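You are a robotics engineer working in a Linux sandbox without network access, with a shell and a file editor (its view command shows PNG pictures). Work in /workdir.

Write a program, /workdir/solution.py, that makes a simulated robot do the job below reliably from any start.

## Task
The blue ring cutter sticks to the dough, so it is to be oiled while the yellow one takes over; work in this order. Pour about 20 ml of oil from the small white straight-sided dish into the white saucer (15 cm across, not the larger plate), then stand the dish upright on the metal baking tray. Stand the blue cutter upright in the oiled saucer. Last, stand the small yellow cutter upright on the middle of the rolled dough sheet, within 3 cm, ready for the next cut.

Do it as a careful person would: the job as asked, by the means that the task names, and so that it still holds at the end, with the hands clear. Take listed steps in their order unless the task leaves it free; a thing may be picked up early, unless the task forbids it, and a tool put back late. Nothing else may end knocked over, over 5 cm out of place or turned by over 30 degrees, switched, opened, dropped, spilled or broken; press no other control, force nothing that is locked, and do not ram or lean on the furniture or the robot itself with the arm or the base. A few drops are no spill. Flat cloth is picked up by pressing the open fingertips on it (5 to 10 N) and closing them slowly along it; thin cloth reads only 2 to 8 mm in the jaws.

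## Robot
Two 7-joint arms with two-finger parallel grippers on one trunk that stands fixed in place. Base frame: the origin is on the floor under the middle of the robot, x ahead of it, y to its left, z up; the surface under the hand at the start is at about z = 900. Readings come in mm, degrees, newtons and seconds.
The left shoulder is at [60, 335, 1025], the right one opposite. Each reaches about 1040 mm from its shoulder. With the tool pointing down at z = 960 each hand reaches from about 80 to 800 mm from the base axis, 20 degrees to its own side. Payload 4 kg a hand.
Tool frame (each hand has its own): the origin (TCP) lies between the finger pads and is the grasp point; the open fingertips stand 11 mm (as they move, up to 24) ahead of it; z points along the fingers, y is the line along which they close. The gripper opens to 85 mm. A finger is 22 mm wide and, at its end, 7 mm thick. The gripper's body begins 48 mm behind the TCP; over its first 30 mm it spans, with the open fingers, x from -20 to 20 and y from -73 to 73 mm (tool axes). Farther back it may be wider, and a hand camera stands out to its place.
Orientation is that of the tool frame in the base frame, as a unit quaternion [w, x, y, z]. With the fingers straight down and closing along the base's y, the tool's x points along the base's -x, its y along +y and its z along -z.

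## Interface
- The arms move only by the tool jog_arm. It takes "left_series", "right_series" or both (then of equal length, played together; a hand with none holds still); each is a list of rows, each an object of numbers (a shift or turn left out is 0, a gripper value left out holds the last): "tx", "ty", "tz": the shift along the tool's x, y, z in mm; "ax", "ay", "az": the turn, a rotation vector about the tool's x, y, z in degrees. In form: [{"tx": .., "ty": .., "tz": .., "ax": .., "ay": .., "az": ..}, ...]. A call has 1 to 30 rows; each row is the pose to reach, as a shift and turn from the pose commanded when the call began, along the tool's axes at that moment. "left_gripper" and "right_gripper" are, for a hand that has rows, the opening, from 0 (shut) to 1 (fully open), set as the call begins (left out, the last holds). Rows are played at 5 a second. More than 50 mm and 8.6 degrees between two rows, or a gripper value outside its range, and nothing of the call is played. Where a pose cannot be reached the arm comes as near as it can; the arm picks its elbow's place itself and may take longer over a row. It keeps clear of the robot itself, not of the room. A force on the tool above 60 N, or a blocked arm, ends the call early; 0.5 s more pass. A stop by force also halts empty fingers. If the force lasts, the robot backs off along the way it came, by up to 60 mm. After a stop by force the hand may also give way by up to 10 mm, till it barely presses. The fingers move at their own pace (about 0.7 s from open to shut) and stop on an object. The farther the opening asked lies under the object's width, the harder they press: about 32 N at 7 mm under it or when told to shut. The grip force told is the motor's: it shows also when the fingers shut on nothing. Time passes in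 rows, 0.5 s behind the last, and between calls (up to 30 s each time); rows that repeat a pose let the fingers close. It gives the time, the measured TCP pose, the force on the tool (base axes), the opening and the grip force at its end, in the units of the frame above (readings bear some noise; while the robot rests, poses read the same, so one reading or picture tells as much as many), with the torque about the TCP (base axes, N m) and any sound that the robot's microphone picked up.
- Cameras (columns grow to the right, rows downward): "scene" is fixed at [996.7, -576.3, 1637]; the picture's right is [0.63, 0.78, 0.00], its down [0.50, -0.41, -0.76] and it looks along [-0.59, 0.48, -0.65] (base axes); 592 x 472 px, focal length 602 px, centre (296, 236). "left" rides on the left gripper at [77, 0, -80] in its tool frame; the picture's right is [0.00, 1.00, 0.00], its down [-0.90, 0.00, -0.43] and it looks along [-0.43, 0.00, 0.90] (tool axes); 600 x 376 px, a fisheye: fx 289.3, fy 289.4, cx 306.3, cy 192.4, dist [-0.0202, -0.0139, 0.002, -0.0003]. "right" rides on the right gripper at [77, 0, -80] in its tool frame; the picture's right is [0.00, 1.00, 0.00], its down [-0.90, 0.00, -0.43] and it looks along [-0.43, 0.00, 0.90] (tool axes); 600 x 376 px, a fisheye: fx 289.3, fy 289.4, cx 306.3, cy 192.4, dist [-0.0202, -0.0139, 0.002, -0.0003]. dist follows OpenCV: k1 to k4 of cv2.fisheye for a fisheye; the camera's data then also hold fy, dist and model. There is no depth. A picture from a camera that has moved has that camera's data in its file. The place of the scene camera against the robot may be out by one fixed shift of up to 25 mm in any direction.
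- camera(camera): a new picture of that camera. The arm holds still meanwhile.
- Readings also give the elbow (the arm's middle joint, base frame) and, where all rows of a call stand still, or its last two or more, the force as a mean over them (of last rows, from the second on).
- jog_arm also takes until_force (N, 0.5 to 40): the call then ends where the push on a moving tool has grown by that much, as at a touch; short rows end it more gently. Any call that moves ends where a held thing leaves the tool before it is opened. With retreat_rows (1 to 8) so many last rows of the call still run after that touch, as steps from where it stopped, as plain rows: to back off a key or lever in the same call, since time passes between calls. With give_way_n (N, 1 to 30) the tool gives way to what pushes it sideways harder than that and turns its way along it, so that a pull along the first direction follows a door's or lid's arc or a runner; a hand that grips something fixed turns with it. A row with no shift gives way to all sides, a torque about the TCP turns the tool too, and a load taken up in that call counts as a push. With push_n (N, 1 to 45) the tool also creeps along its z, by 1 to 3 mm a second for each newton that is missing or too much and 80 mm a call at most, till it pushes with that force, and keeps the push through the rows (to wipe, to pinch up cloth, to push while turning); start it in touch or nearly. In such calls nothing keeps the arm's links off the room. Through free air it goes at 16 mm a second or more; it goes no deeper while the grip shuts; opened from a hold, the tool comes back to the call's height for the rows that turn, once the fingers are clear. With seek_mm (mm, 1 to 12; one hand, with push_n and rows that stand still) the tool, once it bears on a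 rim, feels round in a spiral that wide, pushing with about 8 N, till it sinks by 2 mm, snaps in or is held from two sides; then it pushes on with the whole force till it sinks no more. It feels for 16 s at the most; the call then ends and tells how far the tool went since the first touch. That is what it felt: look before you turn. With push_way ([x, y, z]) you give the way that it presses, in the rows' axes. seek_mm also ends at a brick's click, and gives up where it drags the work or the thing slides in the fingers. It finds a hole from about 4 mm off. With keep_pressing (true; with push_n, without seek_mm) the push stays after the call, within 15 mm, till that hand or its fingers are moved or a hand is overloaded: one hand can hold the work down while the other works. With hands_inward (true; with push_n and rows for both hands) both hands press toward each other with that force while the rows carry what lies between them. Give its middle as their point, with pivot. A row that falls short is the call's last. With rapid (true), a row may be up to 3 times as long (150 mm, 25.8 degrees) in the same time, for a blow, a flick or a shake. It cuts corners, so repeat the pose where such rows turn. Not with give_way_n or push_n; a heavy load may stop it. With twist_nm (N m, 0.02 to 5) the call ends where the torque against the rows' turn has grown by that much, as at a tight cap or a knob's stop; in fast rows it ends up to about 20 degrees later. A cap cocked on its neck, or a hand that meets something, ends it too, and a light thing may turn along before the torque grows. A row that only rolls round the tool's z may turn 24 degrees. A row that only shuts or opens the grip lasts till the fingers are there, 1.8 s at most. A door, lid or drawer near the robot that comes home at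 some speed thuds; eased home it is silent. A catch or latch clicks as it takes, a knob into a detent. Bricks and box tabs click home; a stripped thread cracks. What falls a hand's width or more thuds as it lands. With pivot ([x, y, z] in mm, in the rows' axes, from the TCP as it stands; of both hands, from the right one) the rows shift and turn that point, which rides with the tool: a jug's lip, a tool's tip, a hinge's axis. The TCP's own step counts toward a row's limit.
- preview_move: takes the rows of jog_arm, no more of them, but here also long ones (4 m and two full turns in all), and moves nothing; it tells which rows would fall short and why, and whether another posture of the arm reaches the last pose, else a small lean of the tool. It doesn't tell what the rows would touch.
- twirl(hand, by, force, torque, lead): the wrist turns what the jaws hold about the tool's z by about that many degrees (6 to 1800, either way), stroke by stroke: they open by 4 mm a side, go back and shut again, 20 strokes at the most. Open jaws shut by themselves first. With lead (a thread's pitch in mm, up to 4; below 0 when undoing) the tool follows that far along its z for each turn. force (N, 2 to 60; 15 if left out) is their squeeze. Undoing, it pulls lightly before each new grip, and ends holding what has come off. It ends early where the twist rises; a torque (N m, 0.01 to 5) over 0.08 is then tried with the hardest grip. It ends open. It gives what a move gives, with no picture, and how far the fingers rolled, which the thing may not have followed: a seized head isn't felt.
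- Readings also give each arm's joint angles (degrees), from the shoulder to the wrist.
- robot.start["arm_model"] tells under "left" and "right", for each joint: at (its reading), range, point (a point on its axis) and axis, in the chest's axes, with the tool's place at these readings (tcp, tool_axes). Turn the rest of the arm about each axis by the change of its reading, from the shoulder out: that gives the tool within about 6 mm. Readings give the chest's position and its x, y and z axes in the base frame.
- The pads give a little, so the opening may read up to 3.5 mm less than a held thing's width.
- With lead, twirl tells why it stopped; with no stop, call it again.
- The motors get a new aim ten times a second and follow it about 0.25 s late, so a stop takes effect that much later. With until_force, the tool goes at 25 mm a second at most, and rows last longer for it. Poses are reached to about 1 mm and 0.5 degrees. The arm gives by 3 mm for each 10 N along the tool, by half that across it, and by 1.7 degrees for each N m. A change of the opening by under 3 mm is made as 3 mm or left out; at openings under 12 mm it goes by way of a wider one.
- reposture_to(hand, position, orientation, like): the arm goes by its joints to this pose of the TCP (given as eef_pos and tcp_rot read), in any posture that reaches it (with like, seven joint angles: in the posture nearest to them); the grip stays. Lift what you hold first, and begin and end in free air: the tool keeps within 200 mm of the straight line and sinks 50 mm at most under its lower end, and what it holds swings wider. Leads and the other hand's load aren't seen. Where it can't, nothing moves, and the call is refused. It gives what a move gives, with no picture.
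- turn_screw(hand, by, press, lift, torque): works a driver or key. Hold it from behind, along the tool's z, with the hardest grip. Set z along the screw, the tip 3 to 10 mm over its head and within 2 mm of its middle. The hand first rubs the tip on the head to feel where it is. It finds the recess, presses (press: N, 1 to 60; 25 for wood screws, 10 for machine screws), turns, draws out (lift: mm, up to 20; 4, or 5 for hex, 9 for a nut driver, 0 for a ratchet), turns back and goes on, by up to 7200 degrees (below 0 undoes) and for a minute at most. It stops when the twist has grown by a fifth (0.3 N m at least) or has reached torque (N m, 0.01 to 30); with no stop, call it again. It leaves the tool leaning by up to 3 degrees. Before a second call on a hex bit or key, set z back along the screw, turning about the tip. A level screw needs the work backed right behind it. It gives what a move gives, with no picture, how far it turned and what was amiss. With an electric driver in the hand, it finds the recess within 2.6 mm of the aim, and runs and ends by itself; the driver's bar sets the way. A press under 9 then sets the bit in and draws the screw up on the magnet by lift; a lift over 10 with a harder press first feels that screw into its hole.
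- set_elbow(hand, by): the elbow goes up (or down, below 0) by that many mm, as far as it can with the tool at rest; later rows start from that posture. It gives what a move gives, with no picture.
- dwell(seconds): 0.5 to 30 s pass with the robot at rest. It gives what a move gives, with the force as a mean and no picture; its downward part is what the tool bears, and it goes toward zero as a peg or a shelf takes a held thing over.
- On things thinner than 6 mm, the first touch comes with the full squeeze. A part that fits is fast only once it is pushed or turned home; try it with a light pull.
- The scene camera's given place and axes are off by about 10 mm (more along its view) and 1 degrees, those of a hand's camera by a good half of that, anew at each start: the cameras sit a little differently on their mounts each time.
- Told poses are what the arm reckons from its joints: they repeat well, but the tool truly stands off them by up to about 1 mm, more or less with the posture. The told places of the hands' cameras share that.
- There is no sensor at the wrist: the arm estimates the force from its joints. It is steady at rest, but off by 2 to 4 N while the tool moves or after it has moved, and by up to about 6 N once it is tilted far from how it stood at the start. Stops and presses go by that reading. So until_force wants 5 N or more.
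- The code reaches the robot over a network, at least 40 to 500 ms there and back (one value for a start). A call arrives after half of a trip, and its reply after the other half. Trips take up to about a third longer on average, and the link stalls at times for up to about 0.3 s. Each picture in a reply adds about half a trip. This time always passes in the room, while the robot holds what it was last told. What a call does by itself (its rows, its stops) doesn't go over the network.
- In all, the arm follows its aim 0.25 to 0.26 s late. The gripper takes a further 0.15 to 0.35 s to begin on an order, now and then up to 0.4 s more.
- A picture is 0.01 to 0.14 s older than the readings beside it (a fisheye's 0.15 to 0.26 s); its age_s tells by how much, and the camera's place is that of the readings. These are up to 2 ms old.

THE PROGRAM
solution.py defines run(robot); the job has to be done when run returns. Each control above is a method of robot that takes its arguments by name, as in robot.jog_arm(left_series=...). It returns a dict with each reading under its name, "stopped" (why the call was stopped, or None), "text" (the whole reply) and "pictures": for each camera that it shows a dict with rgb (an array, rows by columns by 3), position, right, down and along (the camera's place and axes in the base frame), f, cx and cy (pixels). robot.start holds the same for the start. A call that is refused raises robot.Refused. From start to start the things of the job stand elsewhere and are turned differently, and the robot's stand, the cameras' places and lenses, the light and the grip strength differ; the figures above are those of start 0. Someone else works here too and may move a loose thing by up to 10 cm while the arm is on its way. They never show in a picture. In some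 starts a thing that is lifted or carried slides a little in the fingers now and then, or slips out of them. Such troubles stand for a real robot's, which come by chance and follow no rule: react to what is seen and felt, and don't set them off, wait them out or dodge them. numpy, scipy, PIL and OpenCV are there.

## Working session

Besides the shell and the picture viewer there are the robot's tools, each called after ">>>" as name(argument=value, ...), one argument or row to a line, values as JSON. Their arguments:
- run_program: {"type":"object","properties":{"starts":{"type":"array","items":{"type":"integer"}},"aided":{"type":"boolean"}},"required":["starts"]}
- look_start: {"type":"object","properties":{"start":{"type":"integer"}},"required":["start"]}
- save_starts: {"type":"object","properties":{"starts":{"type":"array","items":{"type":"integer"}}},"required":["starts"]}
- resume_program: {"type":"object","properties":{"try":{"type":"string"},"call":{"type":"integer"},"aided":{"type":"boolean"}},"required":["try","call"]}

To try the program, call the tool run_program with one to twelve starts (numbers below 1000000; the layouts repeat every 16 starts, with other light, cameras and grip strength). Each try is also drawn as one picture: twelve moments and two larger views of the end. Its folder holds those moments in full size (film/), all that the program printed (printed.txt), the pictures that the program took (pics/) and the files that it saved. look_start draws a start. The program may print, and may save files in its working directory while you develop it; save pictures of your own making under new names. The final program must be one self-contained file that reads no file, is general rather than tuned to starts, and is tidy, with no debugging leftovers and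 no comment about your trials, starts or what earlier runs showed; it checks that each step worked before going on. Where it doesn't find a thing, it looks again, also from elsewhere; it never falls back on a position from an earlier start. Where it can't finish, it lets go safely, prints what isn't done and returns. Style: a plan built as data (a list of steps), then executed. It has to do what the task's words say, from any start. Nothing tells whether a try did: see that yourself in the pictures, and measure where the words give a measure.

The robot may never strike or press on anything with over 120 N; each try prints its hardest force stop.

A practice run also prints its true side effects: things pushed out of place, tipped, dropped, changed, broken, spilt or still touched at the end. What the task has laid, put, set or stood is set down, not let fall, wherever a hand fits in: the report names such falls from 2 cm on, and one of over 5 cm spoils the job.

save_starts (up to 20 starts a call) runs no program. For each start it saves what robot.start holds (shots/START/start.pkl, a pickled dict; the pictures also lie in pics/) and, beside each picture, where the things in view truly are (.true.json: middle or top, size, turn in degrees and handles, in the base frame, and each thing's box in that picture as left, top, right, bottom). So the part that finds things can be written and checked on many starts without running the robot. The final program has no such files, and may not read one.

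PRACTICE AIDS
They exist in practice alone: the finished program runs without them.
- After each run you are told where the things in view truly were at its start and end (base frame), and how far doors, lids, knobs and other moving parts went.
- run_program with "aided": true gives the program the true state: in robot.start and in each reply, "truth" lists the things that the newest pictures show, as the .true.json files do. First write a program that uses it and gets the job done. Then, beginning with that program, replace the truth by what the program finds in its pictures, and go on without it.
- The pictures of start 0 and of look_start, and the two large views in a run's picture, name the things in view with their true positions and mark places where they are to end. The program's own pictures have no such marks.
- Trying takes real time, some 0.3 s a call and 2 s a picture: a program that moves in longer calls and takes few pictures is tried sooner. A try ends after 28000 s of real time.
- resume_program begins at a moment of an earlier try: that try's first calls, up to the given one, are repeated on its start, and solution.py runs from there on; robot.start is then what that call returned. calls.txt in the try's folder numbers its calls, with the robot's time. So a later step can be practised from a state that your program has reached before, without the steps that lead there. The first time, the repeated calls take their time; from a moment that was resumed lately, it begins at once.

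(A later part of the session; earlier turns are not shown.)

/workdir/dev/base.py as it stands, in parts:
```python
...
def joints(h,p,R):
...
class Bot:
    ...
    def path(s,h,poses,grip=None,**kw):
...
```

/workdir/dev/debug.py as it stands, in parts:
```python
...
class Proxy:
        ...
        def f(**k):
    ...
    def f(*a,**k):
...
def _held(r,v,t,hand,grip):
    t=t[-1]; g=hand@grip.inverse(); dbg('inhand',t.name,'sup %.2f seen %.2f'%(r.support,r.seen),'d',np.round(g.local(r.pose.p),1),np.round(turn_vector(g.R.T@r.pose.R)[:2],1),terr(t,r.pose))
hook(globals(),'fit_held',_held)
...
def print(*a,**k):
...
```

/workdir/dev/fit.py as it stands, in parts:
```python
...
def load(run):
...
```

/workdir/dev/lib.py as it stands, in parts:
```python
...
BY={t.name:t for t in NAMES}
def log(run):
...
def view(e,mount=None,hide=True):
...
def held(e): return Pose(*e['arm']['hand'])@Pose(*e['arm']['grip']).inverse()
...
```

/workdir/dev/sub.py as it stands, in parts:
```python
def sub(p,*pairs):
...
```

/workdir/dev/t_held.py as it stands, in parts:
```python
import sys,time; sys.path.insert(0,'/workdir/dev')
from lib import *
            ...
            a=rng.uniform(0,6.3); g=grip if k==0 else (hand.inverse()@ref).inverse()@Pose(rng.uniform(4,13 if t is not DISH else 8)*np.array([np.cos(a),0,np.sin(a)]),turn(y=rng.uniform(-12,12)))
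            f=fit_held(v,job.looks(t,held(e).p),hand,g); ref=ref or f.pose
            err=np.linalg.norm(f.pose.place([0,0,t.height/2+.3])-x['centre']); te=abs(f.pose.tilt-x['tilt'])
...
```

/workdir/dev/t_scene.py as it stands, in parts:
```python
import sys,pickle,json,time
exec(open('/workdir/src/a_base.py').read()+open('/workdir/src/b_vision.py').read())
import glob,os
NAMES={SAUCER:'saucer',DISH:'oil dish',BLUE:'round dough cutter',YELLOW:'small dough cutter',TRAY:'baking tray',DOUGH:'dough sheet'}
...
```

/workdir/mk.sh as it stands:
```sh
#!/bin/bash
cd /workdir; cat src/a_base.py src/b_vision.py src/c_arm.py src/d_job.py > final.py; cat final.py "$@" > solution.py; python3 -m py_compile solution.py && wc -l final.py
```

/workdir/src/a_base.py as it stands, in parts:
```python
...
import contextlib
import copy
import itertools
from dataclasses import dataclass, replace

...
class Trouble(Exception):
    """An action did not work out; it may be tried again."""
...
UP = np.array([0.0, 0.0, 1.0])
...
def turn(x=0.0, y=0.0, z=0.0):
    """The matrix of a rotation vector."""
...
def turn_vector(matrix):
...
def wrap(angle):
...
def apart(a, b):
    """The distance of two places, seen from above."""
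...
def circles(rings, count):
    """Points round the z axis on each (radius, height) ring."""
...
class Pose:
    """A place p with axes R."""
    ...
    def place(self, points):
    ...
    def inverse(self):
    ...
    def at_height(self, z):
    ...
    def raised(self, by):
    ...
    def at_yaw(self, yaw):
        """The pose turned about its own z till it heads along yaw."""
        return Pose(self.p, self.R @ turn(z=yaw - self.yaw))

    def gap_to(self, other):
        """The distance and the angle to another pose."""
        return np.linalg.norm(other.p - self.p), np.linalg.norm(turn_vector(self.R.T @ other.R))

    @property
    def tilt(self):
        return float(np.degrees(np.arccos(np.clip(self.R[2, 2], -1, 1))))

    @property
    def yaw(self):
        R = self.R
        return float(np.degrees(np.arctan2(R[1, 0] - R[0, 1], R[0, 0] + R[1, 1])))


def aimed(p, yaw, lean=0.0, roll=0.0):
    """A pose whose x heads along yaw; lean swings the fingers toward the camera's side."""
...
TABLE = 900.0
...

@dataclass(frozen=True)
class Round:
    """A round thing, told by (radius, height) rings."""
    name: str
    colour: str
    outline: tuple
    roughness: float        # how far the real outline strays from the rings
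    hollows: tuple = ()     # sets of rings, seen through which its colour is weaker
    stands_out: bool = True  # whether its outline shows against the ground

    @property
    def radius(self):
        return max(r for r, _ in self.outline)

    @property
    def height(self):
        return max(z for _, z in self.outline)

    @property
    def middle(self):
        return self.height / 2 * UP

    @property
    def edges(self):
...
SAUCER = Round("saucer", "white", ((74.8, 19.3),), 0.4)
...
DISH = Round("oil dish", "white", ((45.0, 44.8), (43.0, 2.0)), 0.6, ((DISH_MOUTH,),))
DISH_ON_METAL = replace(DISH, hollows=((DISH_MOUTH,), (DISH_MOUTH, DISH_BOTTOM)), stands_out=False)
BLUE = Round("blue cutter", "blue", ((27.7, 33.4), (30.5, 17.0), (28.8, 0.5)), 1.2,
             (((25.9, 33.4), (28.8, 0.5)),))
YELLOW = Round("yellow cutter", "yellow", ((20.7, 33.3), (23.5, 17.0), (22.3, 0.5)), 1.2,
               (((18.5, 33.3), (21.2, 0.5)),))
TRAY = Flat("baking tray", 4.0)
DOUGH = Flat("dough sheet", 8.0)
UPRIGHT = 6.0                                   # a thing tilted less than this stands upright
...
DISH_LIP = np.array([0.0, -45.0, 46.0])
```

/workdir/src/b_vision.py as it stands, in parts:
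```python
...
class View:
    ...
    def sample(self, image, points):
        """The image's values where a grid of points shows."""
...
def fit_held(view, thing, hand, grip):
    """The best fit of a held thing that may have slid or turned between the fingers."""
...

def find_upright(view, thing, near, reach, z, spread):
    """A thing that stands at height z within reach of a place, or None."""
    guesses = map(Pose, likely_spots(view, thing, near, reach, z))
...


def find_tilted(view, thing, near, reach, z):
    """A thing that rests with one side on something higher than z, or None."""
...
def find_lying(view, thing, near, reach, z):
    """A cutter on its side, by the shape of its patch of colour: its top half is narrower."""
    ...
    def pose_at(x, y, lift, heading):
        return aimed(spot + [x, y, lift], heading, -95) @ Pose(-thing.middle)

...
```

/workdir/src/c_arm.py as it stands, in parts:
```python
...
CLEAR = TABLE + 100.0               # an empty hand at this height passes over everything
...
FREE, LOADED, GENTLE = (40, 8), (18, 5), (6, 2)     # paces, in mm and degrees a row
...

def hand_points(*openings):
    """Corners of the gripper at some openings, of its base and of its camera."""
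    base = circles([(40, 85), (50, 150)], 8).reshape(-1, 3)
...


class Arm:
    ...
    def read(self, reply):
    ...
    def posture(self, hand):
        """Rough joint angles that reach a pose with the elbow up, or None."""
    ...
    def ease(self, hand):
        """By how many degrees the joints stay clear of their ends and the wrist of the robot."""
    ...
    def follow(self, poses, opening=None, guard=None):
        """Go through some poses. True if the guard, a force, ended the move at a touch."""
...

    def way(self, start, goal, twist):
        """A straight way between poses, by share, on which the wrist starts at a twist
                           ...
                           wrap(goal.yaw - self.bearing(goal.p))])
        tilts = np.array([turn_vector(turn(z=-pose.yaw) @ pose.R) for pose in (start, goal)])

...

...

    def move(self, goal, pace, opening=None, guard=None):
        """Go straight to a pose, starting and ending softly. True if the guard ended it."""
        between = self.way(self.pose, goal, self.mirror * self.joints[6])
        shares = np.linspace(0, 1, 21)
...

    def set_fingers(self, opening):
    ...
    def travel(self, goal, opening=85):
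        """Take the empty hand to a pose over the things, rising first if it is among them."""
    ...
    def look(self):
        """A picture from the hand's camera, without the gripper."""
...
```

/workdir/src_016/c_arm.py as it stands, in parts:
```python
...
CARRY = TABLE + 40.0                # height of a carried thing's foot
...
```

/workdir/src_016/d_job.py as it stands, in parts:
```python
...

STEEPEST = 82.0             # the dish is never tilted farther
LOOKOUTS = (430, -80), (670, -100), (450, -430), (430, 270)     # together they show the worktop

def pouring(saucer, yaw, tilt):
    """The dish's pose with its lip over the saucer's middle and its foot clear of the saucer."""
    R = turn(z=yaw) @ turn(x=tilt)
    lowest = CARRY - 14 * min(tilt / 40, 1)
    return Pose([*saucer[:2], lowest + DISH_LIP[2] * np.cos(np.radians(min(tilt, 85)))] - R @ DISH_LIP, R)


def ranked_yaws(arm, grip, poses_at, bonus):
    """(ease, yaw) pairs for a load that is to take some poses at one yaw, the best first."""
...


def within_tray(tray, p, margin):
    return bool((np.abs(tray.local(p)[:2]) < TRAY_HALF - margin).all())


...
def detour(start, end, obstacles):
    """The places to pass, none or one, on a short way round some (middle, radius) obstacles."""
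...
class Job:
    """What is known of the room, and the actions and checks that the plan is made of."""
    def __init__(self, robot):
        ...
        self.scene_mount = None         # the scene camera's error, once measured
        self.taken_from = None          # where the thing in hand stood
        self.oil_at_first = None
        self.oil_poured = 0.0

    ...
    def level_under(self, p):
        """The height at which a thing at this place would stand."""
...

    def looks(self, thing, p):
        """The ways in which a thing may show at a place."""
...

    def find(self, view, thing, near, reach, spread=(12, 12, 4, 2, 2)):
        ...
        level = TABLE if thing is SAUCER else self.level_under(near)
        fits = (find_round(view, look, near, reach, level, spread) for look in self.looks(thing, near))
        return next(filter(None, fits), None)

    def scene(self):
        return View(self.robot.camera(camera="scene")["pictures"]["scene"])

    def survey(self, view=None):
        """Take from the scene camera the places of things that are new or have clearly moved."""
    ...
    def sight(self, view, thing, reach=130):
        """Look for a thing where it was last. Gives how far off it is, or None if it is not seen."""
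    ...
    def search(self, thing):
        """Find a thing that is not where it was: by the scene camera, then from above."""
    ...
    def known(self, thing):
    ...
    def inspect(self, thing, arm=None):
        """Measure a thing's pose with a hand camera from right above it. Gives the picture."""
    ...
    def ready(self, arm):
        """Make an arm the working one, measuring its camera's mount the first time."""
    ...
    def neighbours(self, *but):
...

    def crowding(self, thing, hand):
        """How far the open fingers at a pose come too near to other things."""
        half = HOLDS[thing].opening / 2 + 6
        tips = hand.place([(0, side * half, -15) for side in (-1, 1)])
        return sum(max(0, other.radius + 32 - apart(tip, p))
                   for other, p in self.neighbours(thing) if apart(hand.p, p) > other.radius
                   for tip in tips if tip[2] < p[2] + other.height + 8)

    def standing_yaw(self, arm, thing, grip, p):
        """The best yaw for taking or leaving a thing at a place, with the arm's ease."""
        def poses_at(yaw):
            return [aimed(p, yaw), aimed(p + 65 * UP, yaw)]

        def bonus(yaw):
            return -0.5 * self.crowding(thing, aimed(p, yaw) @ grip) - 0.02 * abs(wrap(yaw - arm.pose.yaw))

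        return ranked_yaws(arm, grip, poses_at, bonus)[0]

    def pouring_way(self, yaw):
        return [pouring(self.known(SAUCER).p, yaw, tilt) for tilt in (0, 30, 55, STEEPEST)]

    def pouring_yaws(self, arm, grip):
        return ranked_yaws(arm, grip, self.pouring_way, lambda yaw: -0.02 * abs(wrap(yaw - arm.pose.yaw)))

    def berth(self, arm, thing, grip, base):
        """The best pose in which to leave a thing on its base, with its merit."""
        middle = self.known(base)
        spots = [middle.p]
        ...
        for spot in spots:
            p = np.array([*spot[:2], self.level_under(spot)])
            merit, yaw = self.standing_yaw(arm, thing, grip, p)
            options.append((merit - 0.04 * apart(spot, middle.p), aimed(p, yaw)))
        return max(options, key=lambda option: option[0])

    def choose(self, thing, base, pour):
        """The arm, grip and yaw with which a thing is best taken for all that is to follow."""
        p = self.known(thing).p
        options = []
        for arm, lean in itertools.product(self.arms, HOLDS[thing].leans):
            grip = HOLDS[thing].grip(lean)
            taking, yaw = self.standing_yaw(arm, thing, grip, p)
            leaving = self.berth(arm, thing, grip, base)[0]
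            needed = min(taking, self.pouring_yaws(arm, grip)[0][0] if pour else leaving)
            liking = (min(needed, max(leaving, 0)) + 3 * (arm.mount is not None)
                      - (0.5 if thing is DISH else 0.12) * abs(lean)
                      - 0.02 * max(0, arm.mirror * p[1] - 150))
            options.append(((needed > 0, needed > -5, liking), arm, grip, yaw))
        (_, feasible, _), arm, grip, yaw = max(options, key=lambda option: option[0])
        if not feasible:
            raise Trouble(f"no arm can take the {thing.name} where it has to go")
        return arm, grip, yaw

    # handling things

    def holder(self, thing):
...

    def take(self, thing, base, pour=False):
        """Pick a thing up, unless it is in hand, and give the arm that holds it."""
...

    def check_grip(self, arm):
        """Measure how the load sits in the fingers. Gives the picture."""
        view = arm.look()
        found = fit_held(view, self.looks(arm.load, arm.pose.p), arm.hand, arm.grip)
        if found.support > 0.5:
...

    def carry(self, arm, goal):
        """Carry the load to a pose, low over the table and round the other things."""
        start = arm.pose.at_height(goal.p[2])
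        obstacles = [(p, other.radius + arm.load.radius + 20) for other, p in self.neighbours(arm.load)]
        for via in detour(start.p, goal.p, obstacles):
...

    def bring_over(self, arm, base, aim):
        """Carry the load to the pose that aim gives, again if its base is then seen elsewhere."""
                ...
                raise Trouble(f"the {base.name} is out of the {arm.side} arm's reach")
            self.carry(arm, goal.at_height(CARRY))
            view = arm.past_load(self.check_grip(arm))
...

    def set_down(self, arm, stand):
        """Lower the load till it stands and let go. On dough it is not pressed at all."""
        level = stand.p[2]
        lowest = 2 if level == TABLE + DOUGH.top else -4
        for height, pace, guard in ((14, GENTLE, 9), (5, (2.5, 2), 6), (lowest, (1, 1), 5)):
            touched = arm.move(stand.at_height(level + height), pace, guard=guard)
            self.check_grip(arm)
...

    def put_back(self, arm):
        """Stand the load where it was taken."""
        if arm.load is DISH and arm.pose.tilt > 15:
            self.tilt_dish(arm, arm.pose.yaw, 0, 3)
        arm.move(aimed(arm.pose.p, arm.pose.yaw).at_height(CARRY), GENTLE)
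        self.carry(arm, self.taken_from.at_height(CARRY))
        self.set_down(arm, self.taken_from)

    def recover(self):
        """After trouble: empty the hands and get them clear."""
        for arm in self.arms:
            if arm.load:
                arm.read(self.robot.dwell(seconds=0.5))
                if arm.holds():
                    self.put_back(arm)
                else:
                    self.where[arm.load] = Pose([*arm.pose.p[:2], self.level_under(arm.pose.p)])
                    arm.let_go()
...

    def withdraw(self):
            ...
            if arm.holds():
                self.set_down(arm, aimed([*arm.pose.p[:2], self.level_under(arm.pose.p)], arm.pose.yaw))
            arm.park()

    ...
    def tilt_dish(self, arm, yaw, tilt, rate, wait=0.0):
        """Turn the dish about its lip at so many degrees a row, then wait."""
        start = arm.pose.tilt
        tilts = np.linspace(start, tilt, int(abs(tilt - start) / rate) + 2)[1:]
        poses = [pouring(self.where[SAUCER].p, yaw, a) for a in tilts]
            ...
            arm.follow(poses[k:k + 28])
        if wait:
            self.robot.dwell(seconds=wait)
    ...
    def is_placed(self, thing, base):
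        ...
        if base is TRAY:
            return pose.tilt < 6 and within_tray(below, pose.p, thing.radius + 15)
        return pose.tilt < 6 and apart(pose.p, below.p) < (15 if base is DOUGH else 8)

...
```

```bash
cd /workdir; tail -40 runs/016_start21/debug.txt | cut -c1-200; python3 dev/lib.py 016_start21 3 0.7 45-53
```

```text
 385.4 p71 find yellow cutter hand NONE
 395.5 p73 find yellow cutter hand [ 517. -275.  901.] sup 0.60 seen 0.97 err [ 1.4 -0.7 -5.1] tilt 0.3/98
 395.5 p73 SEARCHED yellow cutter
 395.5 p73 choose yellow cutter right lean 20 yaw-b 30
 399.0 p74 find yellow cutter hand NONE
 409.0 p76 find yellow cutter hand NONE
 411.9 p77 find yellow cutter hand NONE
 415.7 p78 find yellow cutter hand NONE
 419.6 p79 find yellow cutter hand [ 514. -280.  903.] sup 0.67 seen 0.67 err [-2.1 -5.3 -3.3] tilt 2.0/98
 419.6 p79 SEARCHED yellow cutter
 419.6 p79 choose yellow cutter right lean 20 yaw-b 30
 423.6 p80 find yellow cutter hand NONE
 433.6 p82 find yellow cutter hand NONE
 436.6 p83 find yellow cutter hand NONE
 440.3 p84 find yellow cutter hand NONE
 444.3 p85 find yellow cutter hand [ 514. -280.  903.] sup 0.64 seen 0.67 err [-2.2 -5.2 -3.1] tilt 2.2/98
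 444.3 p85 SEARCHED yellow cutter
 444.3 p85 choose yellow cutter right lean 20 yaw-b 30
 448.4 p86 find yellow cutter hand NONE
 458.2 p88 find yellow cutter hand NONE
 461.1 p89 find yellow cutter hand NONE
 464.9 p90 find yellow cutter hand NONE
 468.9 p91 find yellow cutter hand [ 515. -279.  904.] sup 0.66 seen 0.68 err [-1.6 -4.9 -2.3] tilt 2.0/98
 468.9 p91 SEARCHED yellow cutter
 468.9 p91 choose yellow cutter right lean 20 yaw-b 30
 472.9 p92 find yellow cutter hand NONE
 482.8 p94 find yellow cutter hand [ 517. -275.  901.] sup 0.60 seen 0.97 err [ 1.2 -0.7 -4.8] tilt 0.6/98
 482.8 p94 SEARCHED yellow cutter
 482.8 p94 PRINT the yellow cutter cannot be seen clearly
 486.9 p95 find dough sheet hand [ 741. -169.  900.] sup 0.97 seen 1.00 err [ 1.7 -3.3]
 486.9 p96 choose yellow cutter right lean 20 yaw-b 30
 492.1 p97 find yellow cutter hand NONE
 502.0 p99 find yellow cutter hand NONE
 504.9 p100 find yellow cutter hand NONE
 508.6 p101 find yellow cutter hand NONE
 512.4 p102 find yellow cutter hand [ 514. -280.  903.] sup 0.67 seen 0.67 err [-2.  -5.3 -3.3] tilt 2.1/98
 512.4 p102 SEARCHED yellow cutter
 512.4 p102 choose yellow cutter right lean 20 yaw-b 30
 516.4 p103 find yellow cutter hand NONE
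 521.0 p103 real 1737 s
```

View /tmp/t.png

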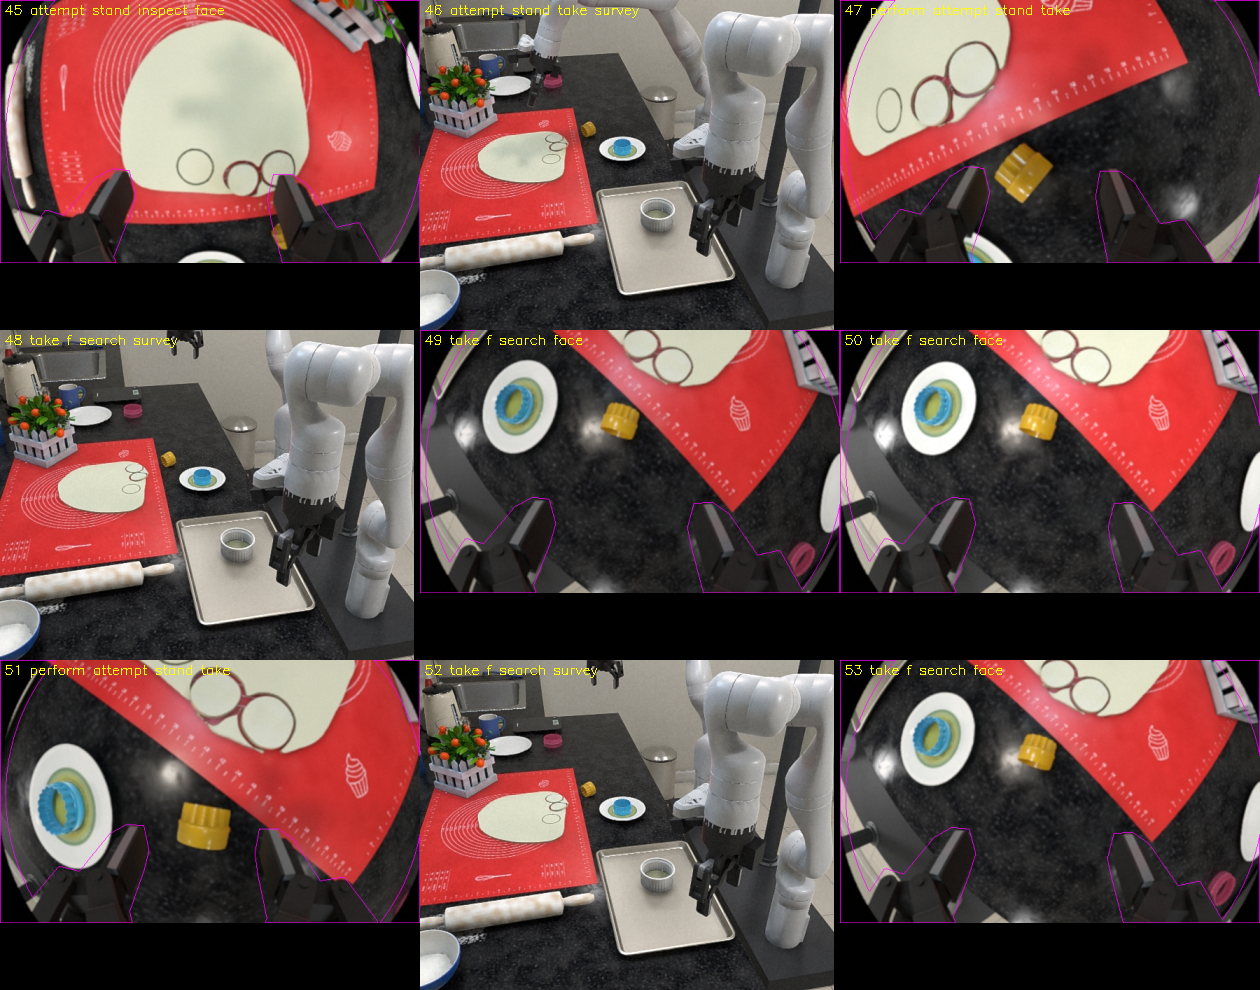

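```bash
cd /workdir; cat > /tmp/e.py <<'EOF'
import sys; sys.path.insert(0,'dev')
from sub import sub
sub('src/a_base.py',("import copy\n","import copy\nimport functools\n"))
sub('src/c_arm.py',("def hand_points(*openings):","@functools.lru_cache\ndef hand_points(*openings):"))
sub('src/d_job.py',
(('@dataclass(frozen=True)\nclass Hold:','STEEPEST'),'''@dataclass(frozen=True)
class Hold:
    """How a thing is taken and carried."""
    contact: tuple          # the point between the pads, in the thing's frame
    depth: float            # how far that point lies ahead of the TCP
    roll: float
    leans: tuple
    opening: float          # of the fingers as they come and go
    width: float            # what the fingers read when they hold it
    carry: float            # how high over the table its foot is carried

    def grip(self, lean):
        return aimed(self.contact, 0, lean, self.roll) @ Pose(self.depth * UP)


CUTTER_LEANS = (-32, -15, 0, 10, 20, 30, 40, 60, 70)    # the steep ones right a fallen cutter
HOLDS = {
    DISH: Hold((0, 42, 43.5), 0, -3.7, (0, 15, 30), opening=27, width=6.5, carry=45),
    BLUE: Hold((0, 0, 17), 12, 0, CUTTER_LEANS, opening=83, width=59, carry=30),
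    YELLOW: Hold((0, 0, 17), 13, 0, CUTTER_LEANS, opening=70, width=45, carry=30),
}

'''),
('''    lowest = CARRY - 14 * min(tilt / 40, 1)
    return Pose([*saucer[:2], lowest + DISH_LIP[2] * np.cos(np.radians(min(tilt, 85)))] - R @ DISH_LIP, R)
''','''    lowest = TABLE + np.interp(tilt, (0, 40), (HOLDS[DISH].carry, SAUCER.height + 7))
    return Pose([*saucer[:2], lowest + DISH_LIP[2] * R[2, 2]] - R @ DISH_LIP, R)
'''),
(('def ranked_yaws','def within_tray'),'''def ranked_yaws(arm, grip, poses_at, hindrance=lambda hand: 0.0):
    """(merit, yaw) pairs for a load that is to take some poses at one yaw, the best first."""
    bearing = arm.bearing(poses_at(0)[0].p)
    options = []
    for twist in range(-150, 151, 10):
        hands = [pose @ grip for pose in poses_at(bearing + twist)]
        merit = min(22, *map(arm.ease, hands)) - 0.03 * abs(twist) - hindrance(hands[0])
        options.append((merit, bearing + twist))
    return sorted(options, key=lambda option: 0.02 * abs(wrap(option[1] - arm.pose.yaw)) - option[0])


'''),
("        self.taken_from = None          # where the thing in hand stood\n","        self.homes = {}                 # where each thing stood before it was taken\n"),
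(('    def looks(self','    def scene(self'),'''    def footing(self, p):
        return np.array([*p[:2], self.level_under(p)])

    def find(self, view, thing, near, reach, spread=(12, 12, 4, 2, 2)):
        """The fit of a thing within reach of a place, or None. A hand camera also tries askew."""
        if isinstance(thing, Flat):
            return (find_tray if thing is TRAY else find_dough)(view, near, reach)
        level = TABLE if thing is SAUCER else self.level_under(near)
        found = None
        if thing is DISH and level == TABLE + TRAY.top:
            found = find_upright(view, DISH_ON_METAL, near, reach, level, spread)
        found = found or find_upright(view, thing, near, reach, level, spread)
        if view.fisheye is not None and thing in HOLDS:
            found = found or find_tilted(view, thing, near, reach, level)
            if found is None and thing is not DISH:
                found = find_lying(view, thing, near, reach, level)
        return found

'''),
(('    def crowding(self','    def pouring_way'),'''    def crowding(self, thing, hand):
        """How much the hand at a pose is hindered by what lies under it and by other things."""
        hold = HOLDS[thing]
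        points = hand.place(hand_points(hold.opening, hold.width))
        total = 3 * max(0, self.level_under(hand.p) + 2 - points[:, 2].min())
        for other, p in self.neighbours(thing):
            if apart(hand.p, p) > other.radius:
                across = other.radius + 18 - np.linalg.norm(points[:, :2] - p[:2], axis=1)
                below = p[2] + other.height + 8 - points[:, 2]
                total += 0.5 * max(0, np.minimum(across, 3 * below).max())
        return total + 40 * max(0, abs(hand.R[2, 1]) - 0.1)

    def best_yaw(self, arm, thing, grip, pose):
        """A thing's pose turned about its axis to suit taking or leaving it, with its merit."""
        merit, yaw = ranked_yaws(arm, grip, lambda yaw: [pose.at_yaw(yaw).raised(by) for by in (0, 70)],
                                 lambda hand: self.crowding(thing, hand))[0]
        return merit, pose.at_yaw(yaw)

    def resting(self, thing):
        """A thing's pose as last seen, set straight on its ground if it is nearly so."""
        seen = self.known(thing)
        if seen.tilt > UPRIGHT:
            return seen
        footing = self.footing(seen.p)
        return Pose(footing if abs(seen.p[2] - footing[2]) < 5 else seen.p)

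'''),
("ranked_yaws(arm, grip, self.pouring_way, lambda yaw: -0.02 * abs(wrap(yaw - arm.pose.yaw)))","ranked_yaws(arm, grip, self.pouring_way)"),
('''            p = np.array([*spot[:2], self.level_under(spot)])
            merit, yaw = self.standing_yaw(arm, thing, grip, p)
            options.append((merit - 0.04 * apart(spot, middle.p), aimed(p, yaw)))
''','''            merit, pose = self.best_yaw(arm, thing, grip, Pose(self.footing(spot)))
            options.append((merit - 0.04 * apart(spot, middle.p), pose))
'''),
(('    def choose(self','    # handling things'),'''    def choose(self, thing, base, pour):
        """The arm, grip and yaw with which a thing is best taken for all that is to follow."""
        resting = self.resting(thing)
        options = []
        for arm, lean in itertools.product(self.arms, HOLDS[thing].leans):
            grip = HOLDS[thing].grip(lean)
            taking, pose = self.best_yaw(arm, thing, grip, resting)
            leaving = self.berth(arm, thing, grip, base)[0]
            needed = min(taking, self.pouring_yaws(arm, grip)[0][0] if pour else leaving)
            liking = (min(needed, max(leaving, 0)) + 3 * (arm.mount is not None)
                      - (0.5 if thing is DISH else 0.12) * abs(lean)
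                      - 0.02 * max(0, arm.mirror * resting.p[1] - 150))
            options.append(((needed > 0, needed > -5, liking), arm, grip, pose.yaw))
        (_, feasible, _), arm, grip, yaw = max(options, key=lambda option: option[0])
        if not feasible:
            raise Trouble(f"no arm can take the {thing.name} where it has to go")
        return arm, grip, yaw

'''),
(('    def take(self','    def check_grip'),'''    def approach(self, thing, base, pour):
        """Bring a hand over a thing. Gives the arm, its grip and the thing's pose to suit."""
        self.survey()
        for _ in range(5):
            askew = self.known(thing).tilt > UPRIGHT
            if askew:
                self.inspect(thing)
            arm, grip, yaw = self.choose(thing, base, pour)
            self.ready(arm)
            arm.travel((self.resting(thing).at_yaw(yaw) @ grip).at_height(CLEAR + 5), HOLDS[thing].opening)
            moved = 0 if askew else self.sight(arm.look(), thing)
            if moved is None:
                self.search(thing)
            elif askew or moved < 25 and self.where[thing].tilt <= UPRIGHT:
                return arm, grip, self.resting(thing).at_yaw(yaw)
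        raise Trouble(f"the {thing.name} cannot be seen clearly")

    def take(self, thing, base, pour=False):
        """Pick a thing up, unless it is in hand, and give the arm that holds it."""
        if self.holder(thing):
            return self.holder(thing)
        hold = HOLDS[thing]
        arm, grip, pose = self.approach(thing, base, pour)
        upright = pose.tilt <= UPRIGHT
        arm.move((pose @ grip).at_height(arm.hand.p[2]), LOADED)
        if arm.move(pose @ grip, GENTLE, guard=9):
            raise Trouble(f"the fingers met something on their way to the {thing.name}")
        if upright and (self.sight(arm.look(), thing, 20) is None or apart(self.where[thing].p, pose.p) > 6):
            raise Trouble(f"the {thing.name} is not between the fingers")
        arm.set_fingers(0)
        if abs(arm.opening - hold.width) > 5:
            arm.set_fingers(hold.opening)
            raise Trouble(f"the fingers did not close on the {thing.name}")
        arm.load, arm.grip = thing, pose.inverse() @ arm.hand
        if upright or thing not in self.homes:
            self.homes[thing] = pose.p
        self.check_grip(arm)
        lowest = pose.place(circles(thing.outline, 24))[..., 2].min()
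        arm.move(pose.raised(TABLE + hold.carry - lowest), GENTLE)
        self.check_grip(arm)
        return arm

'''),
("fit_held(view, self.looks(arm.load, arm.pose.p), arm.hand, arm.grip)","fit_held(view, arm.load, arm.hand, arm.grip)"),
('''        """Carry the load to a pose, low over the table and round the other things."""
        start = arm.pose.at_height(goal.p[2])
''','''        """Carry the load to above a pose, low over the table and round the other things."""
        start, goal = (pose.at_height(TABLE + HOLDS[arm.load].carry) for pose in (arm.pose, goal))
'''),
("self.carry(arm, goal.at_height(CARRY))","self.carry(arm, goal)"),
('''        lowest = 2 if level == TABLE + DOUGH.top else -4
        for height, pace, guard in ((14, GENTLE, 9), (5, (2.5, 2), 6), (lowest, (1, 1), 5)):
''','''        for height, pace, guard in ((14, GENTLE, 9), (5, (2.5, 2), 6), (-4, (1, 1), 5)):
            if level == TABLE + DOUGH.top:
                fingertips = arm.grip.place(hand_points(round(arm.opening)))[:, 2].min()
                height = max(height, 2, 1.5 - fingertips)
'''),
('''        arm.move(aimed(arm.pose.p, arm.pose.yaw).at_height(CARRY), GENTLE)
        self.carry(arm, self.taken_from.at_height(CARRY))
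        self.set_down(arm, self.taken_from)
''','''        if arm.pose.p[2] < TABLE + HOLDS[arm.load].carry - 3:
            arm.move(arm.pose.at_height(TABLE + HOLDS[arm.load].carry), GENTLE)
        _, home = self.best_yaw(arm, arm.load, arm.grip, Pose(self.footing(self.homes[arm.load])))
        self.carry(arm, home)
        self.set_down(arm, home)
'''),
("Pose([*arm.pose.p[:2], self.level_under(arm.pose.p)])","Pose(self.footing(arm.pose.p))"),
("aimed([*arm.pose.p[:2], self.level_under(arm.pose.p)], arm.pose.yaw)","aimed(self.footing(arm.pose.p), arm.pose.yaw)"),
(('        start = arm.pose.tilt\n','        if wait:'),'''        start = max(turn_vector(turn(z=-yaw) @ arm.pose.R)[0], 0)
        if tilt > start and np.linalg.norm(arm.grip.p - HOLDS[DISH].contact) > 10:
            raise Trouble("the dish has slid too far in the fingers to be tilted")
        tilts = np.linspace(start, tilt, int(abs(tilt - start) / rate) + 2)
        first, *poses = [pouring(self.where[SAUCER].p, yaw, a) for a in tilts]
        if max(arm.pose.gap_to(first)) > 2.5:
            arm.move(first, GENTLE)
        for k in range(0, len(poses), 28):
            arm.follow(poses[k:k + 28])
'''),
("            return pose.tilt < 6 and within_tray(below, pose.p, thing.radius + 15)\n        return pose.tilt < 6 and","            return pose.tilt <= UPRIGHT and within_tray(below, pose.p, thing.radius + 15)\n        return pose.tilt <= UPRIGHT and"),
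)
sub('dev/debug.py',("    t=t[-1]; g=hand","    g=hand"))
sub('dev/t_held.py',("job.looks(t,held(e).p)","t"))
sub('dev/t_scene.py',("find_round","find_upright"))
EOF
python3 /tmp/e.py && ./mk.sh dev/debug.py
cat > dev/t_lying.py <<'EOF'
import sys,time; sys.path.insert(0,'/workdir/dev')
from lib import *
job=Job.__new__(Job); ims=[]; labs=[]
for run in sys.argv[1:]:
  for n,e in log(run).items():
    if not e['arm'] or e['arm']['mount'] is None or e['arm']['load']: continue
    for t in (BLUE,YELLOW,DISH):
        x=e['truth'].get(NAMES[t])
        if not x or x['tilt']<6: continue
        v=view(e); c=np.array(x['centre'],float)
        if apart(v.pose.p,c)>220 or not np.isfinite(v.sample(v.rgb,c[None,None])).all(): continue
        job.where={BY[k]:Pose(*p) for k,p in e['where'].items() if k in BY}
        t0=time.time(); f=job.find(v,t,c+[20,-20,0],130)
        print(run,n,t.name,e['stack'][-2:],'d%.0f'%np.linalg.norm(v.pose.p-c),'NONE' if f is None else 'sup %.2f err %s tilt %.0f/%d head %.0f'%(f.support,np.round(f.pose.place(t.middle)-c,1),f.pose.tilt,x['tilt'],np.degrees(np.arctan2(f.pose.R[1,2],f.pose.R[0,2]))),'%.1fs'%(time.time()-t0),{k:x[k] for k in x if k in('yaw','axis','up')},flush=True)
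EOF
python3 dev/t_lying.py 016_start21 | head -24; python3 - <<'EOF'
import pickle
L=pickle.load(open('/workdir/runs/016_start21/log.pkl','rb'))
print(L[50]['truth']['small dough cutter'])
EOF
```

```text
1379 final.py
016_start21 47 yellow cutter ['stand', 'take'] d188 sup 0.94 err [ 2.  -3.1  4.1] tilt 95/98 head 27 1.3s {'yaw': 112.0}
016_start21 49 yellow cutter ['search', 'face'] d268 sup 0.93 err [-0.3 -2.1  3.9] tilt 95/98 head 29 1.2s {'yaw': 112.0}
016_start21 50 yellow cutter ['search', 'face'] d269 sup 0.93 err [-0.1 -2.4  3.6] tilt 95/98 head 28 1.1s {'yaw': 112.0}
016_start21 51 yellow cutter ['stand', 'take'] d184 sup 0.97 err [ 0.5 -1.4  0.9] tilt 95/98 head 28 1.4s {'yaw': 112.0}
016_start21 53 yellow cutter ['search', 'face'] d268 sup 0.93 err [ 0.1 -2.4  3.6] tilt 95/98 head 29 1.2s {'yaw': 112.0}
016_start21 54 yellow cutter ['stand', 'take'] d184 sup 0.97 err [ 0.7 -1.5  1.1] tilt 95/98 head 29 1.3s {'yaw': 112.0}
016_start21 56 yellow cutter ['search', 'face'] d268 sup 0.93 err [-0.2 -2.4  4.4] tilt 95/98 head 28 1.1s {'yaw': 112.0}
016_start21 57 yellow cutter ['stand', 'take'] d183 sup 0.96 err [ 0.4 -1.6  0.2] tilt 95/98 head 28 1.4s {'yaw': 112.0}
016_start21 59 yellow cutter ['search', 'face'] d269 sup 0.93 err [-0.1 -1.8  3.6] tilt 95/98 head 29 1.2s {'yaw': 112.0}
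016_start21 60 yellow cutter ['search', 'face'] d273 sup 0.92 err [ 0.4 -1.7  4.4] tilt 95/98 head 29 1.1s {'yaw': 112.0}
016_start21 63 yellow cutter ['stand', 'take'] d183 sup 0.97 err [ 1.3 -1.   2.4] tilt 95/98 head 28 1.4s {'yaw': 112.0}
016_start21 65 yellow cutter ['search', 'face'] d268 sup 0.93 err [ 0.  -2.2  3.8] tilt 95/98 head 28 1.1s {'yaw': 112.0}
016_start21 66 yellow cutter ['search', 'face'] d275 sup 0.92 err [ 0.2 -2.   3.3] tilt 95/98 head 29 1.1s {'yaw': 112.0}
016_start21 71 yellow cutter ['stand', 'take'] d182 sup 0.97 err [ 1.4 -1.   2.3] tilt 95/98 head 28 1.4s {'yaw': 112.0}
016_start21 73 yellow cutter ['search', 'face'] d268 sup 0.93 err [ 0.2 -2.2  3.2] tilt 95/98 head 29 1.2s {'yaw': 112.0}
016_start21 74 yellow cutter ['stand', 'take'] d183 sup 0.97 err [ 0.6 -1.5  0.4] tilt 95/98 head 28 1.3s {'yaw': 112.0}
016_start21 76 yellow cutter ['search', 'face'] d267 sup 0.93 err [ 0.2 -1.8  2.8] tilt 95/98 head 29 1.1s {'yaw': 112.0}
016_start21 77 yellow cutter ['search', 'face'] d273 sup 0.91 err [ 0.7 -1.4  2.4] tilt 95/98 head 29 1.1s {'yaw': 112.0}
016_start21 80 yellow cutter ['stand', 'take'] d183 sup 0.97 err [ 1.1 -1.2  1.5] tilt 95/98 head 28 1.3s {'yaw': 112.0}
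016_start21 82 yellow cutter ['search', 'face'] d269 sup 0.93 err [ 0.1 -2.1  3.6] tilt 95/98 head 28 1.2s {'yaw': 112.0}
016_start21 83 yellow cutter ['search', 'face'] d275 sup 0.92 err [ 0.3 -1.6  2.4] tilt 95/98 head 29 1.2s {'yaw': 112.0}
016_start21 86 yellow cutter ['stand', 'take'] d183 sup 0.97 err [ 1.2 -1.5  1.4] tilt 95/98 head 27 1.3s {'yaw': 112.0}
016_start21 88 yellow cutter ['search', 'face'] d270 sup 0.93 err [ 0.  -2.1  2.8] tilt 95/98 head 28 1.2s {'yaw': 112.0}
016_start21 89 yellow cutter ['search', 'face'] d275 sup 0.92 err [ 0.  -1.7  3. ] tilt 95/98 head 30 1.2s {'yaw': 112.0}
{'name': 'small dough cutter', 'centre': [516.0, -274.0, 923.0], 'size': [47.0, 47.0, 34.0], 'yaw': 112.0, 'tilt': 98, 'foot_top_z': [889.0, 958.0]}Traceback (most recent call last):
  File "/workdir/dev/t_lying.py", line 14, in <module>
    print(run,n,t.name,e['stack'][-2:],'d%.0f'%np.linalg.norm(v.pose.p-c),'NONE' if f is None else 'sup %.2f err %s tilt %.0f/%d head %.0f'%(f.support,np.round(f.pose.place(t.middle)-c,1),f.pose.tilt,x['tilt'],np.degrees(np.arctan2(f.pose.R[1,2],f.pose.R[0,2]))),'%.1fs'%(time.time()-t0),{k:x[k] for k in x if k in('yaw','axis','up')},flush=True)
    ~~~~~^^^^^^^^^^^^^^^^^^^^^^^^^^^^^^^^^^^^^^^^^^^^^^^^^^^^^^^^^^^^^^^^^^^^^^^^^^^^^^^^^^^^^^^^^^^^^^^^^^^^^^^^^^^^^^^^^^^^^^^^^^^^^^^^^^^^^^^^^^^^^^^^^^^^^^^^^^^^^^^^^^^^^^^^^^^^^^^^^^^^^^^^^^^^^^^^^^^^^^^^^^^^^^^^^^^^^^^^^^^^^^^^^^^^^^^^^^^^^^^^^^^^^^^^^^^^^^^^^^^^^^^^^^^^^^^^^^^^^^^^^^^^^^^^^^^^^^^^^^^^^^^^^^^^^^^^^^^^^^^^^^^^^^^^^^^^^^^^^
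BrokenPipeError: [Errno 32] Broken pipe
Exception ignored on flushing sys.stdout:
BrokenPipeError: [Errno 32] Broken pipe
```

```bash
cd /workdir; cat > dev/t_feas.py <<'EOF'
import sys,time; sys.path.insert(0,'/workdir/dev')
from lib import *
class R:
    start=pickle.load(open('/workdir/shots/0/start.pkl','rb'))
job=Job(R()); thing=YELLOW
for a in job.arms: a.mount=np.zeros(6)
job.where={DOUGH:Pose([780,-150,TABLE])}
for x,y in [(330,-150),(330,-450),(450,-250),(516,-274),(600,-200),(600,-500),(700,-150),(800,-150)]:
    o=[]
    for h in range(0,360,30):
        p=job.footing([x,y])
        lying=aimed(p+thing.radius*UP,h,-95)@Pose(-thing.middle)
        best=max((job.best_yaw(a,thing,HOLDS[thing].grip(l),lying)[0],a.side[0],l) for a in job.arms for l in (-32,60,70))
        o.append('%3.0f%s%-3d'%best)
    print((x,y),' '.join(o),flush=True)
print('berth merit')
for x in (690,760,840):
    job.where={DOUGH:Pose([x,-150,TABLE])}
    print(x,[(a.side[0],l,round(job.berth(a,thing,HOLDS[thing].grip(l),DOUGH)[0])) for a in job.arms for l in CUTTER_LEANS])
EOF
time python3 dev/t_feas.py
```

```text
(330, -150)  21r70   22r70   21r70   20r70   19r60   18l70   15l70    3l70    8l70    7r70   18r60   20r70 
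(330, -450)  21r70   20r70   20l-32  19l-32  -0l-32  -4l70  -16r70    2r70   16r-32  20r70   21r70   22r70 
(450, -250)  19r70   19r70   20r70   21l-32  19r70   21l-32  18l70   13l70   15r70   20r-32  20r70   21r70 
(516, -274)  11r70   14r70   20r70   21l-32  20r-32  21l-32  17l70    8l70   18r70   20r-32  20r70   19r70 
(600, -200) -10r70   -9r70   13r70   21l-32  20r-32  20r-32  21l-32  12l70   21r-32  20r-32  20r70   12r70 
(600, -500) -11r70   12r70   19r70   20r-32  20r-32  -0r-32   3r-32  21r-32  20r-32  20r70    9r70  -19r70 
(700, -150) -91r70  -52l70  -10l70   20l-32  21l-32  21r-32  21l-32  18r-32  21r-32  20r-32  12r70  -25r70 
(800, -150) -90r70  -91r70  -47l70  -12l-32  21l-32  21r-32  21l-32  19r-32  21r-32   8r60  -26r70  -90l70 
berth merit
690 [('l', -32, 18), ('l', -15, -90), ('l', 0, -90), ('l', 10, -90), ('l', 20, -90), ('l', 30, 22), ('l', 40, 21), ('l', 60, 21), ('l', 70, 21), ('r', -32, 19), ('r', -15, 19), ('r', 0, 10), ('r', 10, 22), ('r', 20, 22), ('r', 30, 21), ('r', 40, 21), ('r', 60, 21), ('r', 70, 21)]
760 [('l', -32, -90), ('l', -15, -90), ('l', 0, -90), ('l', 10, -90), ('l', 20, -90), ('l', 30, -5), ('l', 40, 22), ('l', 60, 21), ('l', 70, 21), ('r', -32, 18), ('r', -15, 11), ('r', 0, -90), ('r', 10, 3), ('r', 20, 22), ('r', 30, 22), ('r', 40, 21), ('r', 60, 21), ('r', 70, 21)]
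840 [('l', -32, -90), ('l', -15, -90), ('l', 0, -90), ('l', 10, -90), ('l', 20, -90), ('l', 30, -90), ('l', 40, -90), ('l', 60, 19), ('l', 70, 21), ('r', -32, 15), ('r', -15, -90), ('r', 0, -90), ('r', 10, -90), ('r', 20, -90), ('r', 30, 22), ('r', 40, 21), ('r', 60, 21), ('r', 70, 21)]
real	0m2.197s
user	0m2.355s
sys	0m0.040s
```

```bash
cd /workdir; cat > /tmp/e.py <<'EOF'
import sys; sys.path.insert(0,'dev')
from sub import sub
sub('src/a_base.py',('''    @property
    def edges(self):''','''    def lying(self, footing, heading):
        """Its pose on its side, with its top heading some way."""
        return aimed(footing + self.radius * UP, heading, -96) @ Pose(-self.middle)

    @property
    def edges(self):'''))
sub('src/b_vision.py',("        return aimed(spot + [x, y, lift], heading, -95) @ Pose(-thing.middle)","        return thing.lying(spot + [x, y, lift - thing.radius], heading)"))
sub('src/d_job.py',
("CUTTER_LEANS = (-32, -15, 0, 10, 20, 30, 40, 60, 70)    # the steep ones right a fallen cutter","CUTTER_LEANS = (-32, -15, 0, 10, 20, 30, 40, 60, 70, 100, 130)  # steep ones are for a fallen cutter"),
('def pouring(saucer','''def aloft(thing, pose):
    """A thing's pose at the height at which it is carried."""
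    corners = pose.place(circles([(thing.radius, 0), (thing.radius, thing.height)], 24))
    return pose.raised(TABLE + HOLDS[thing].carry - corners[..., 2].min())


def pouring(saucer'''),
('''            needed = min(taking, self.pouring_yaws(arm, grip)[0][0] if pour else leaving)
''','''            needed = min(taking, self.pouring_yaws(arm, grip)[0][0] if pour else leaving)
            if resting.tilt > UPRIGHT:
                needed = max(needed, min(taking, -1))
'''),
('''        lowest = pose.place(circles(thing.outline, 24))[..., 2].min()
        arm.move(pose.raised(TABLE + hold.carry - lowest), GENTLE)
''','''        arm.move(aloft(thing, pose), GENTLE)
'''),
(('        start, goal = (pose.at_height','    def bring_over'),'''        thing, goal = arm.load, aloft(arm.load, goal)
        obstacles = [(p, other.radius + thing.radius + 20) for other, p in self.neighbours(thing)]
        for via in detour(arm.pose.p, goal.p, obstacles):
            passing = aloft(thing, Pose(via, arm.way(goal)(0.5).R))
            if arm.ease(passing @ arm.grip) > 5:
                arm.move(passing, LOADED)
        arm.move(goal, LOADED)

'''),
(('    def put_back(self','    def recover'),'''    def put_back(self, arm):
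        """Stand the load where it first stood. A fallen cutter that this grip cannot right
        is laid there crosswise, where another grip can."""
        thing = arm.load
        if thing is DISH and arm.pose.tilt > 15:
            self.tilt_dish(arm, arm.pose.yaw, 0, 3)
        arm.move(aloft(thing, arm.pose), GENTLE)
        footing = self.footing(self.homes[thing])
        merit, home = self.best_yaw(arm, thing, arm.grip, Pose(footing))
        if merit < -5 and arm.pose.tilt > 60:
            home = max((thing.lying(footing, arm.bearing(footing) + twist) for twist in (-80, -60, 60, 80)),
                       key=lambda pose: arm.ease(pose @ arm.grip))
        self.carry(arm, home)
        self.set_down(arm, home)

'''))
sub('src/c_arm.py',
(('    def way(self','        tilts = np.array'),'''    def way(self, goal):
        """The poses, by share, of a straight way to a goal on which the wrist never winds up."""
        start, twist = self.pose, self.mirror * self.joints[6]
        twists = np.array([twist + wrap(start.yaw - self.bearing(start.p) - twist),
                           wrap(goal.yaw - self.bearing(goal.p))])
'''),
("self.way(self.pose, goal, self.mirror * self.joints[6])","self.way(goal)"))
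EOF
python3 /tmp/e.py && ./mk.sh dev/debug.py
cat > dev/t_feas.py <<'EOF'
import sys,time; sys.path.insert(0,'/workdir/dev')
from lib import *
class R:
    start=pickle.load(open('/workdir/shots/0/start.pkl','rb'))
job=Job(R()); thing=YELLOW
for a in job.arms: a.mount=np.zeros(6)
for dx in (700,830):
  for x,y in [(330,-150),(330,-450),(450,-250),(516,-274),(600,-200),(600,-500),(700,-150),(800,-150)]:
    o=[]
    if x>dx: continue
    for h in range(0,360,30):
        job.where={DOUGH:Pose([dx,-150,TABLE])}
        job.where[thing]=thing.lying(job.footing([x,y]),h)
        for a in job.arms: a.read(R.start); a.grip=Pose()
        try: a,g,yaw=job.choose(thing,DOUGH,False)
        except Trouble: o.append('   NONE    '); continue
        p=job.where[thing].at_yaw(yaw); a.grip=g; a.hand=aloft(thing,p)@g; a.joints=a.posture(a.hand)
        lean=-turn_vector(g.R)[1]
        m,goal=job.berth(a,thing,g,DOUGH); tag=' '
        if m<-5:
            f=job.footing([450,-400]); m,goal=job.best_yaw(a,thing,g,Pose(f)); tag='h'
            if m<-5: goal=max((thing.lying(f,a.bearing(f)+t) for t in (-80,-60,60,80)),key=lambda q:a.ease(q@g)); tag='L'
        w=a.way(aloft(thing,goal)); hs=[w(s)@g for s in np.linspace(0,1,15)]
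        e=min(map(a.ease,hs)); low=min(h_.place(hand_points(45))[:,2].min() for h_ in hs)-TABLE
        o.append('%s%s%-3.0f%3.0f/%-2.0f'%(tag,a.side[0],lean,e,low))
    print((x,y),' '.join(o),flush=True)
EOF
time python3 dev/t_feas.py
```

```text
1394 final.py
(330, -150)  r70  24/36  r70  20/36  r70  28/36  r60  27/35  r60  26/35  l70  17/36  l70  26/36  l70  16/33  l70   8/36  r70  20/36  r-32 23/35  r60  29/35
(330, -450)  r70  14/36  r60  27/35  r60  24/35  l-32-90/35  l-32-90/35 Lr100 19/34 Lr100  3/42  r70  13/36  r-32 23/35  r60  28/35  r60  24/35  r70  22/36
(450, -250)  r70  21/36  r70  17/36  r70  30/36  r60  29/35  r-32 23/35  l-32-90/35  l70 -90/36  l70  21/36  r70  22/36  r-32 31/35  r60  27/35  r70  30/36
(516, -274)  r70  16/36  r70  19/36  r70  30/36  r60  29/35  r-32 31/35  r70  27/36  l60 -90/35  l70  10/34  r60  24/35  r-32 29/35  r70  30/36  r70  24/36
(600, -200) Lr100 32/44 Lr100 32/44  l-32-90/35  r60  27/35  r-32 28/35  r-32 22/35  l-32-90/35  l-32-90/35  r-32 22/35  r-32 25/35  r70  30/36  r70  22/36
(600, -500) Lr100 32/45  r70  19/34  r60  26/35  r-32 34/35  r-32 22/35  r-32  1/35  r-32 -5/35  r-32 28/35  r-32 27/35  r70  30/36  r70  20/36 Lr100 32/44
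(700, -150) Lr100 29/43 Lr100 28/44 Lr100 31/43  l-32-90/35  r-32-90/35  r-32  0/35  r-32 -3/35  r-32  2/35  r-32  6/35  r-32  0/35  r60  24/34 Lr100 32/42
(330, -150)  r70  13/36  r70   8/36  r70  15/36  r60  27/35  r60  26/35  l70 -90/36  l70  24/36  l70  16/33  l70   8/36  r70  20/36  r-32 23/35  r60  27/35
(330, -450)  r70   2/36  r60  27/35  r60  24/35  r-32  7/35 hl-32-90/35 Lr100 19/34 Lr100  3/42  r70  13/36  r-32 23/35  r60  27/35  r60  26/35  r70  10/36
(450, -250)  r70   9/36  r70   7/36  r70  20/36  r60  27/35  r-32 13/35  l70 -90/36  l70 -90/36  l70   8/36  r70  22/36  r-32  4/35  r60  27/35  r70  16/36
(516, -274)  r70   6/36  r70  12/36  r70  19/36  r60  27/35  r-32-90/35  r70  24/36  l60 -90/35  l70 -90/34  r60  24/35  r-32 -6/35  r70  23/36  r70  13/36
(600, -200) Lr100 32/44 Lr100 32/44  r70  11/35  r60  27/35  r-32-90/35  r-32-90/35  l60 -90/35  l60 -90/35  r-32-90/35  r-32-90/35  r60  26/35  r70  11/36
(600, -500) Lr100 32/45  r70   6/34  r60  27/35  r-32-90/35  r-32-90/35  r-32-90/35  r-32-90/35  r-32-90/35  r-32-90/35  r70  22/36  r70  11/36 Lr100 32/44
(700, -150) Lr100 29/43 Lr100 28/44 Lr100 31/43  r70  19/36  r-32-90/35  r-32-90/35  r-32-90/35  r-32-90/35  r-32-90/35  r-32-90/35  r60  23/34 Lr100 32/42
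(800, -150) Lr130 25/41 Lr130 15/41 Lr100 30/33 Lr100 32/33  r-32-90/34  r-32-90/35  r-32-90/35  r-32-90/35  r-32-90/35  r60 -90/35 Lr100 32/34 Lr100 24/34
real	0m22.440s
user	0m22.591s
sys	0m0.044s
```

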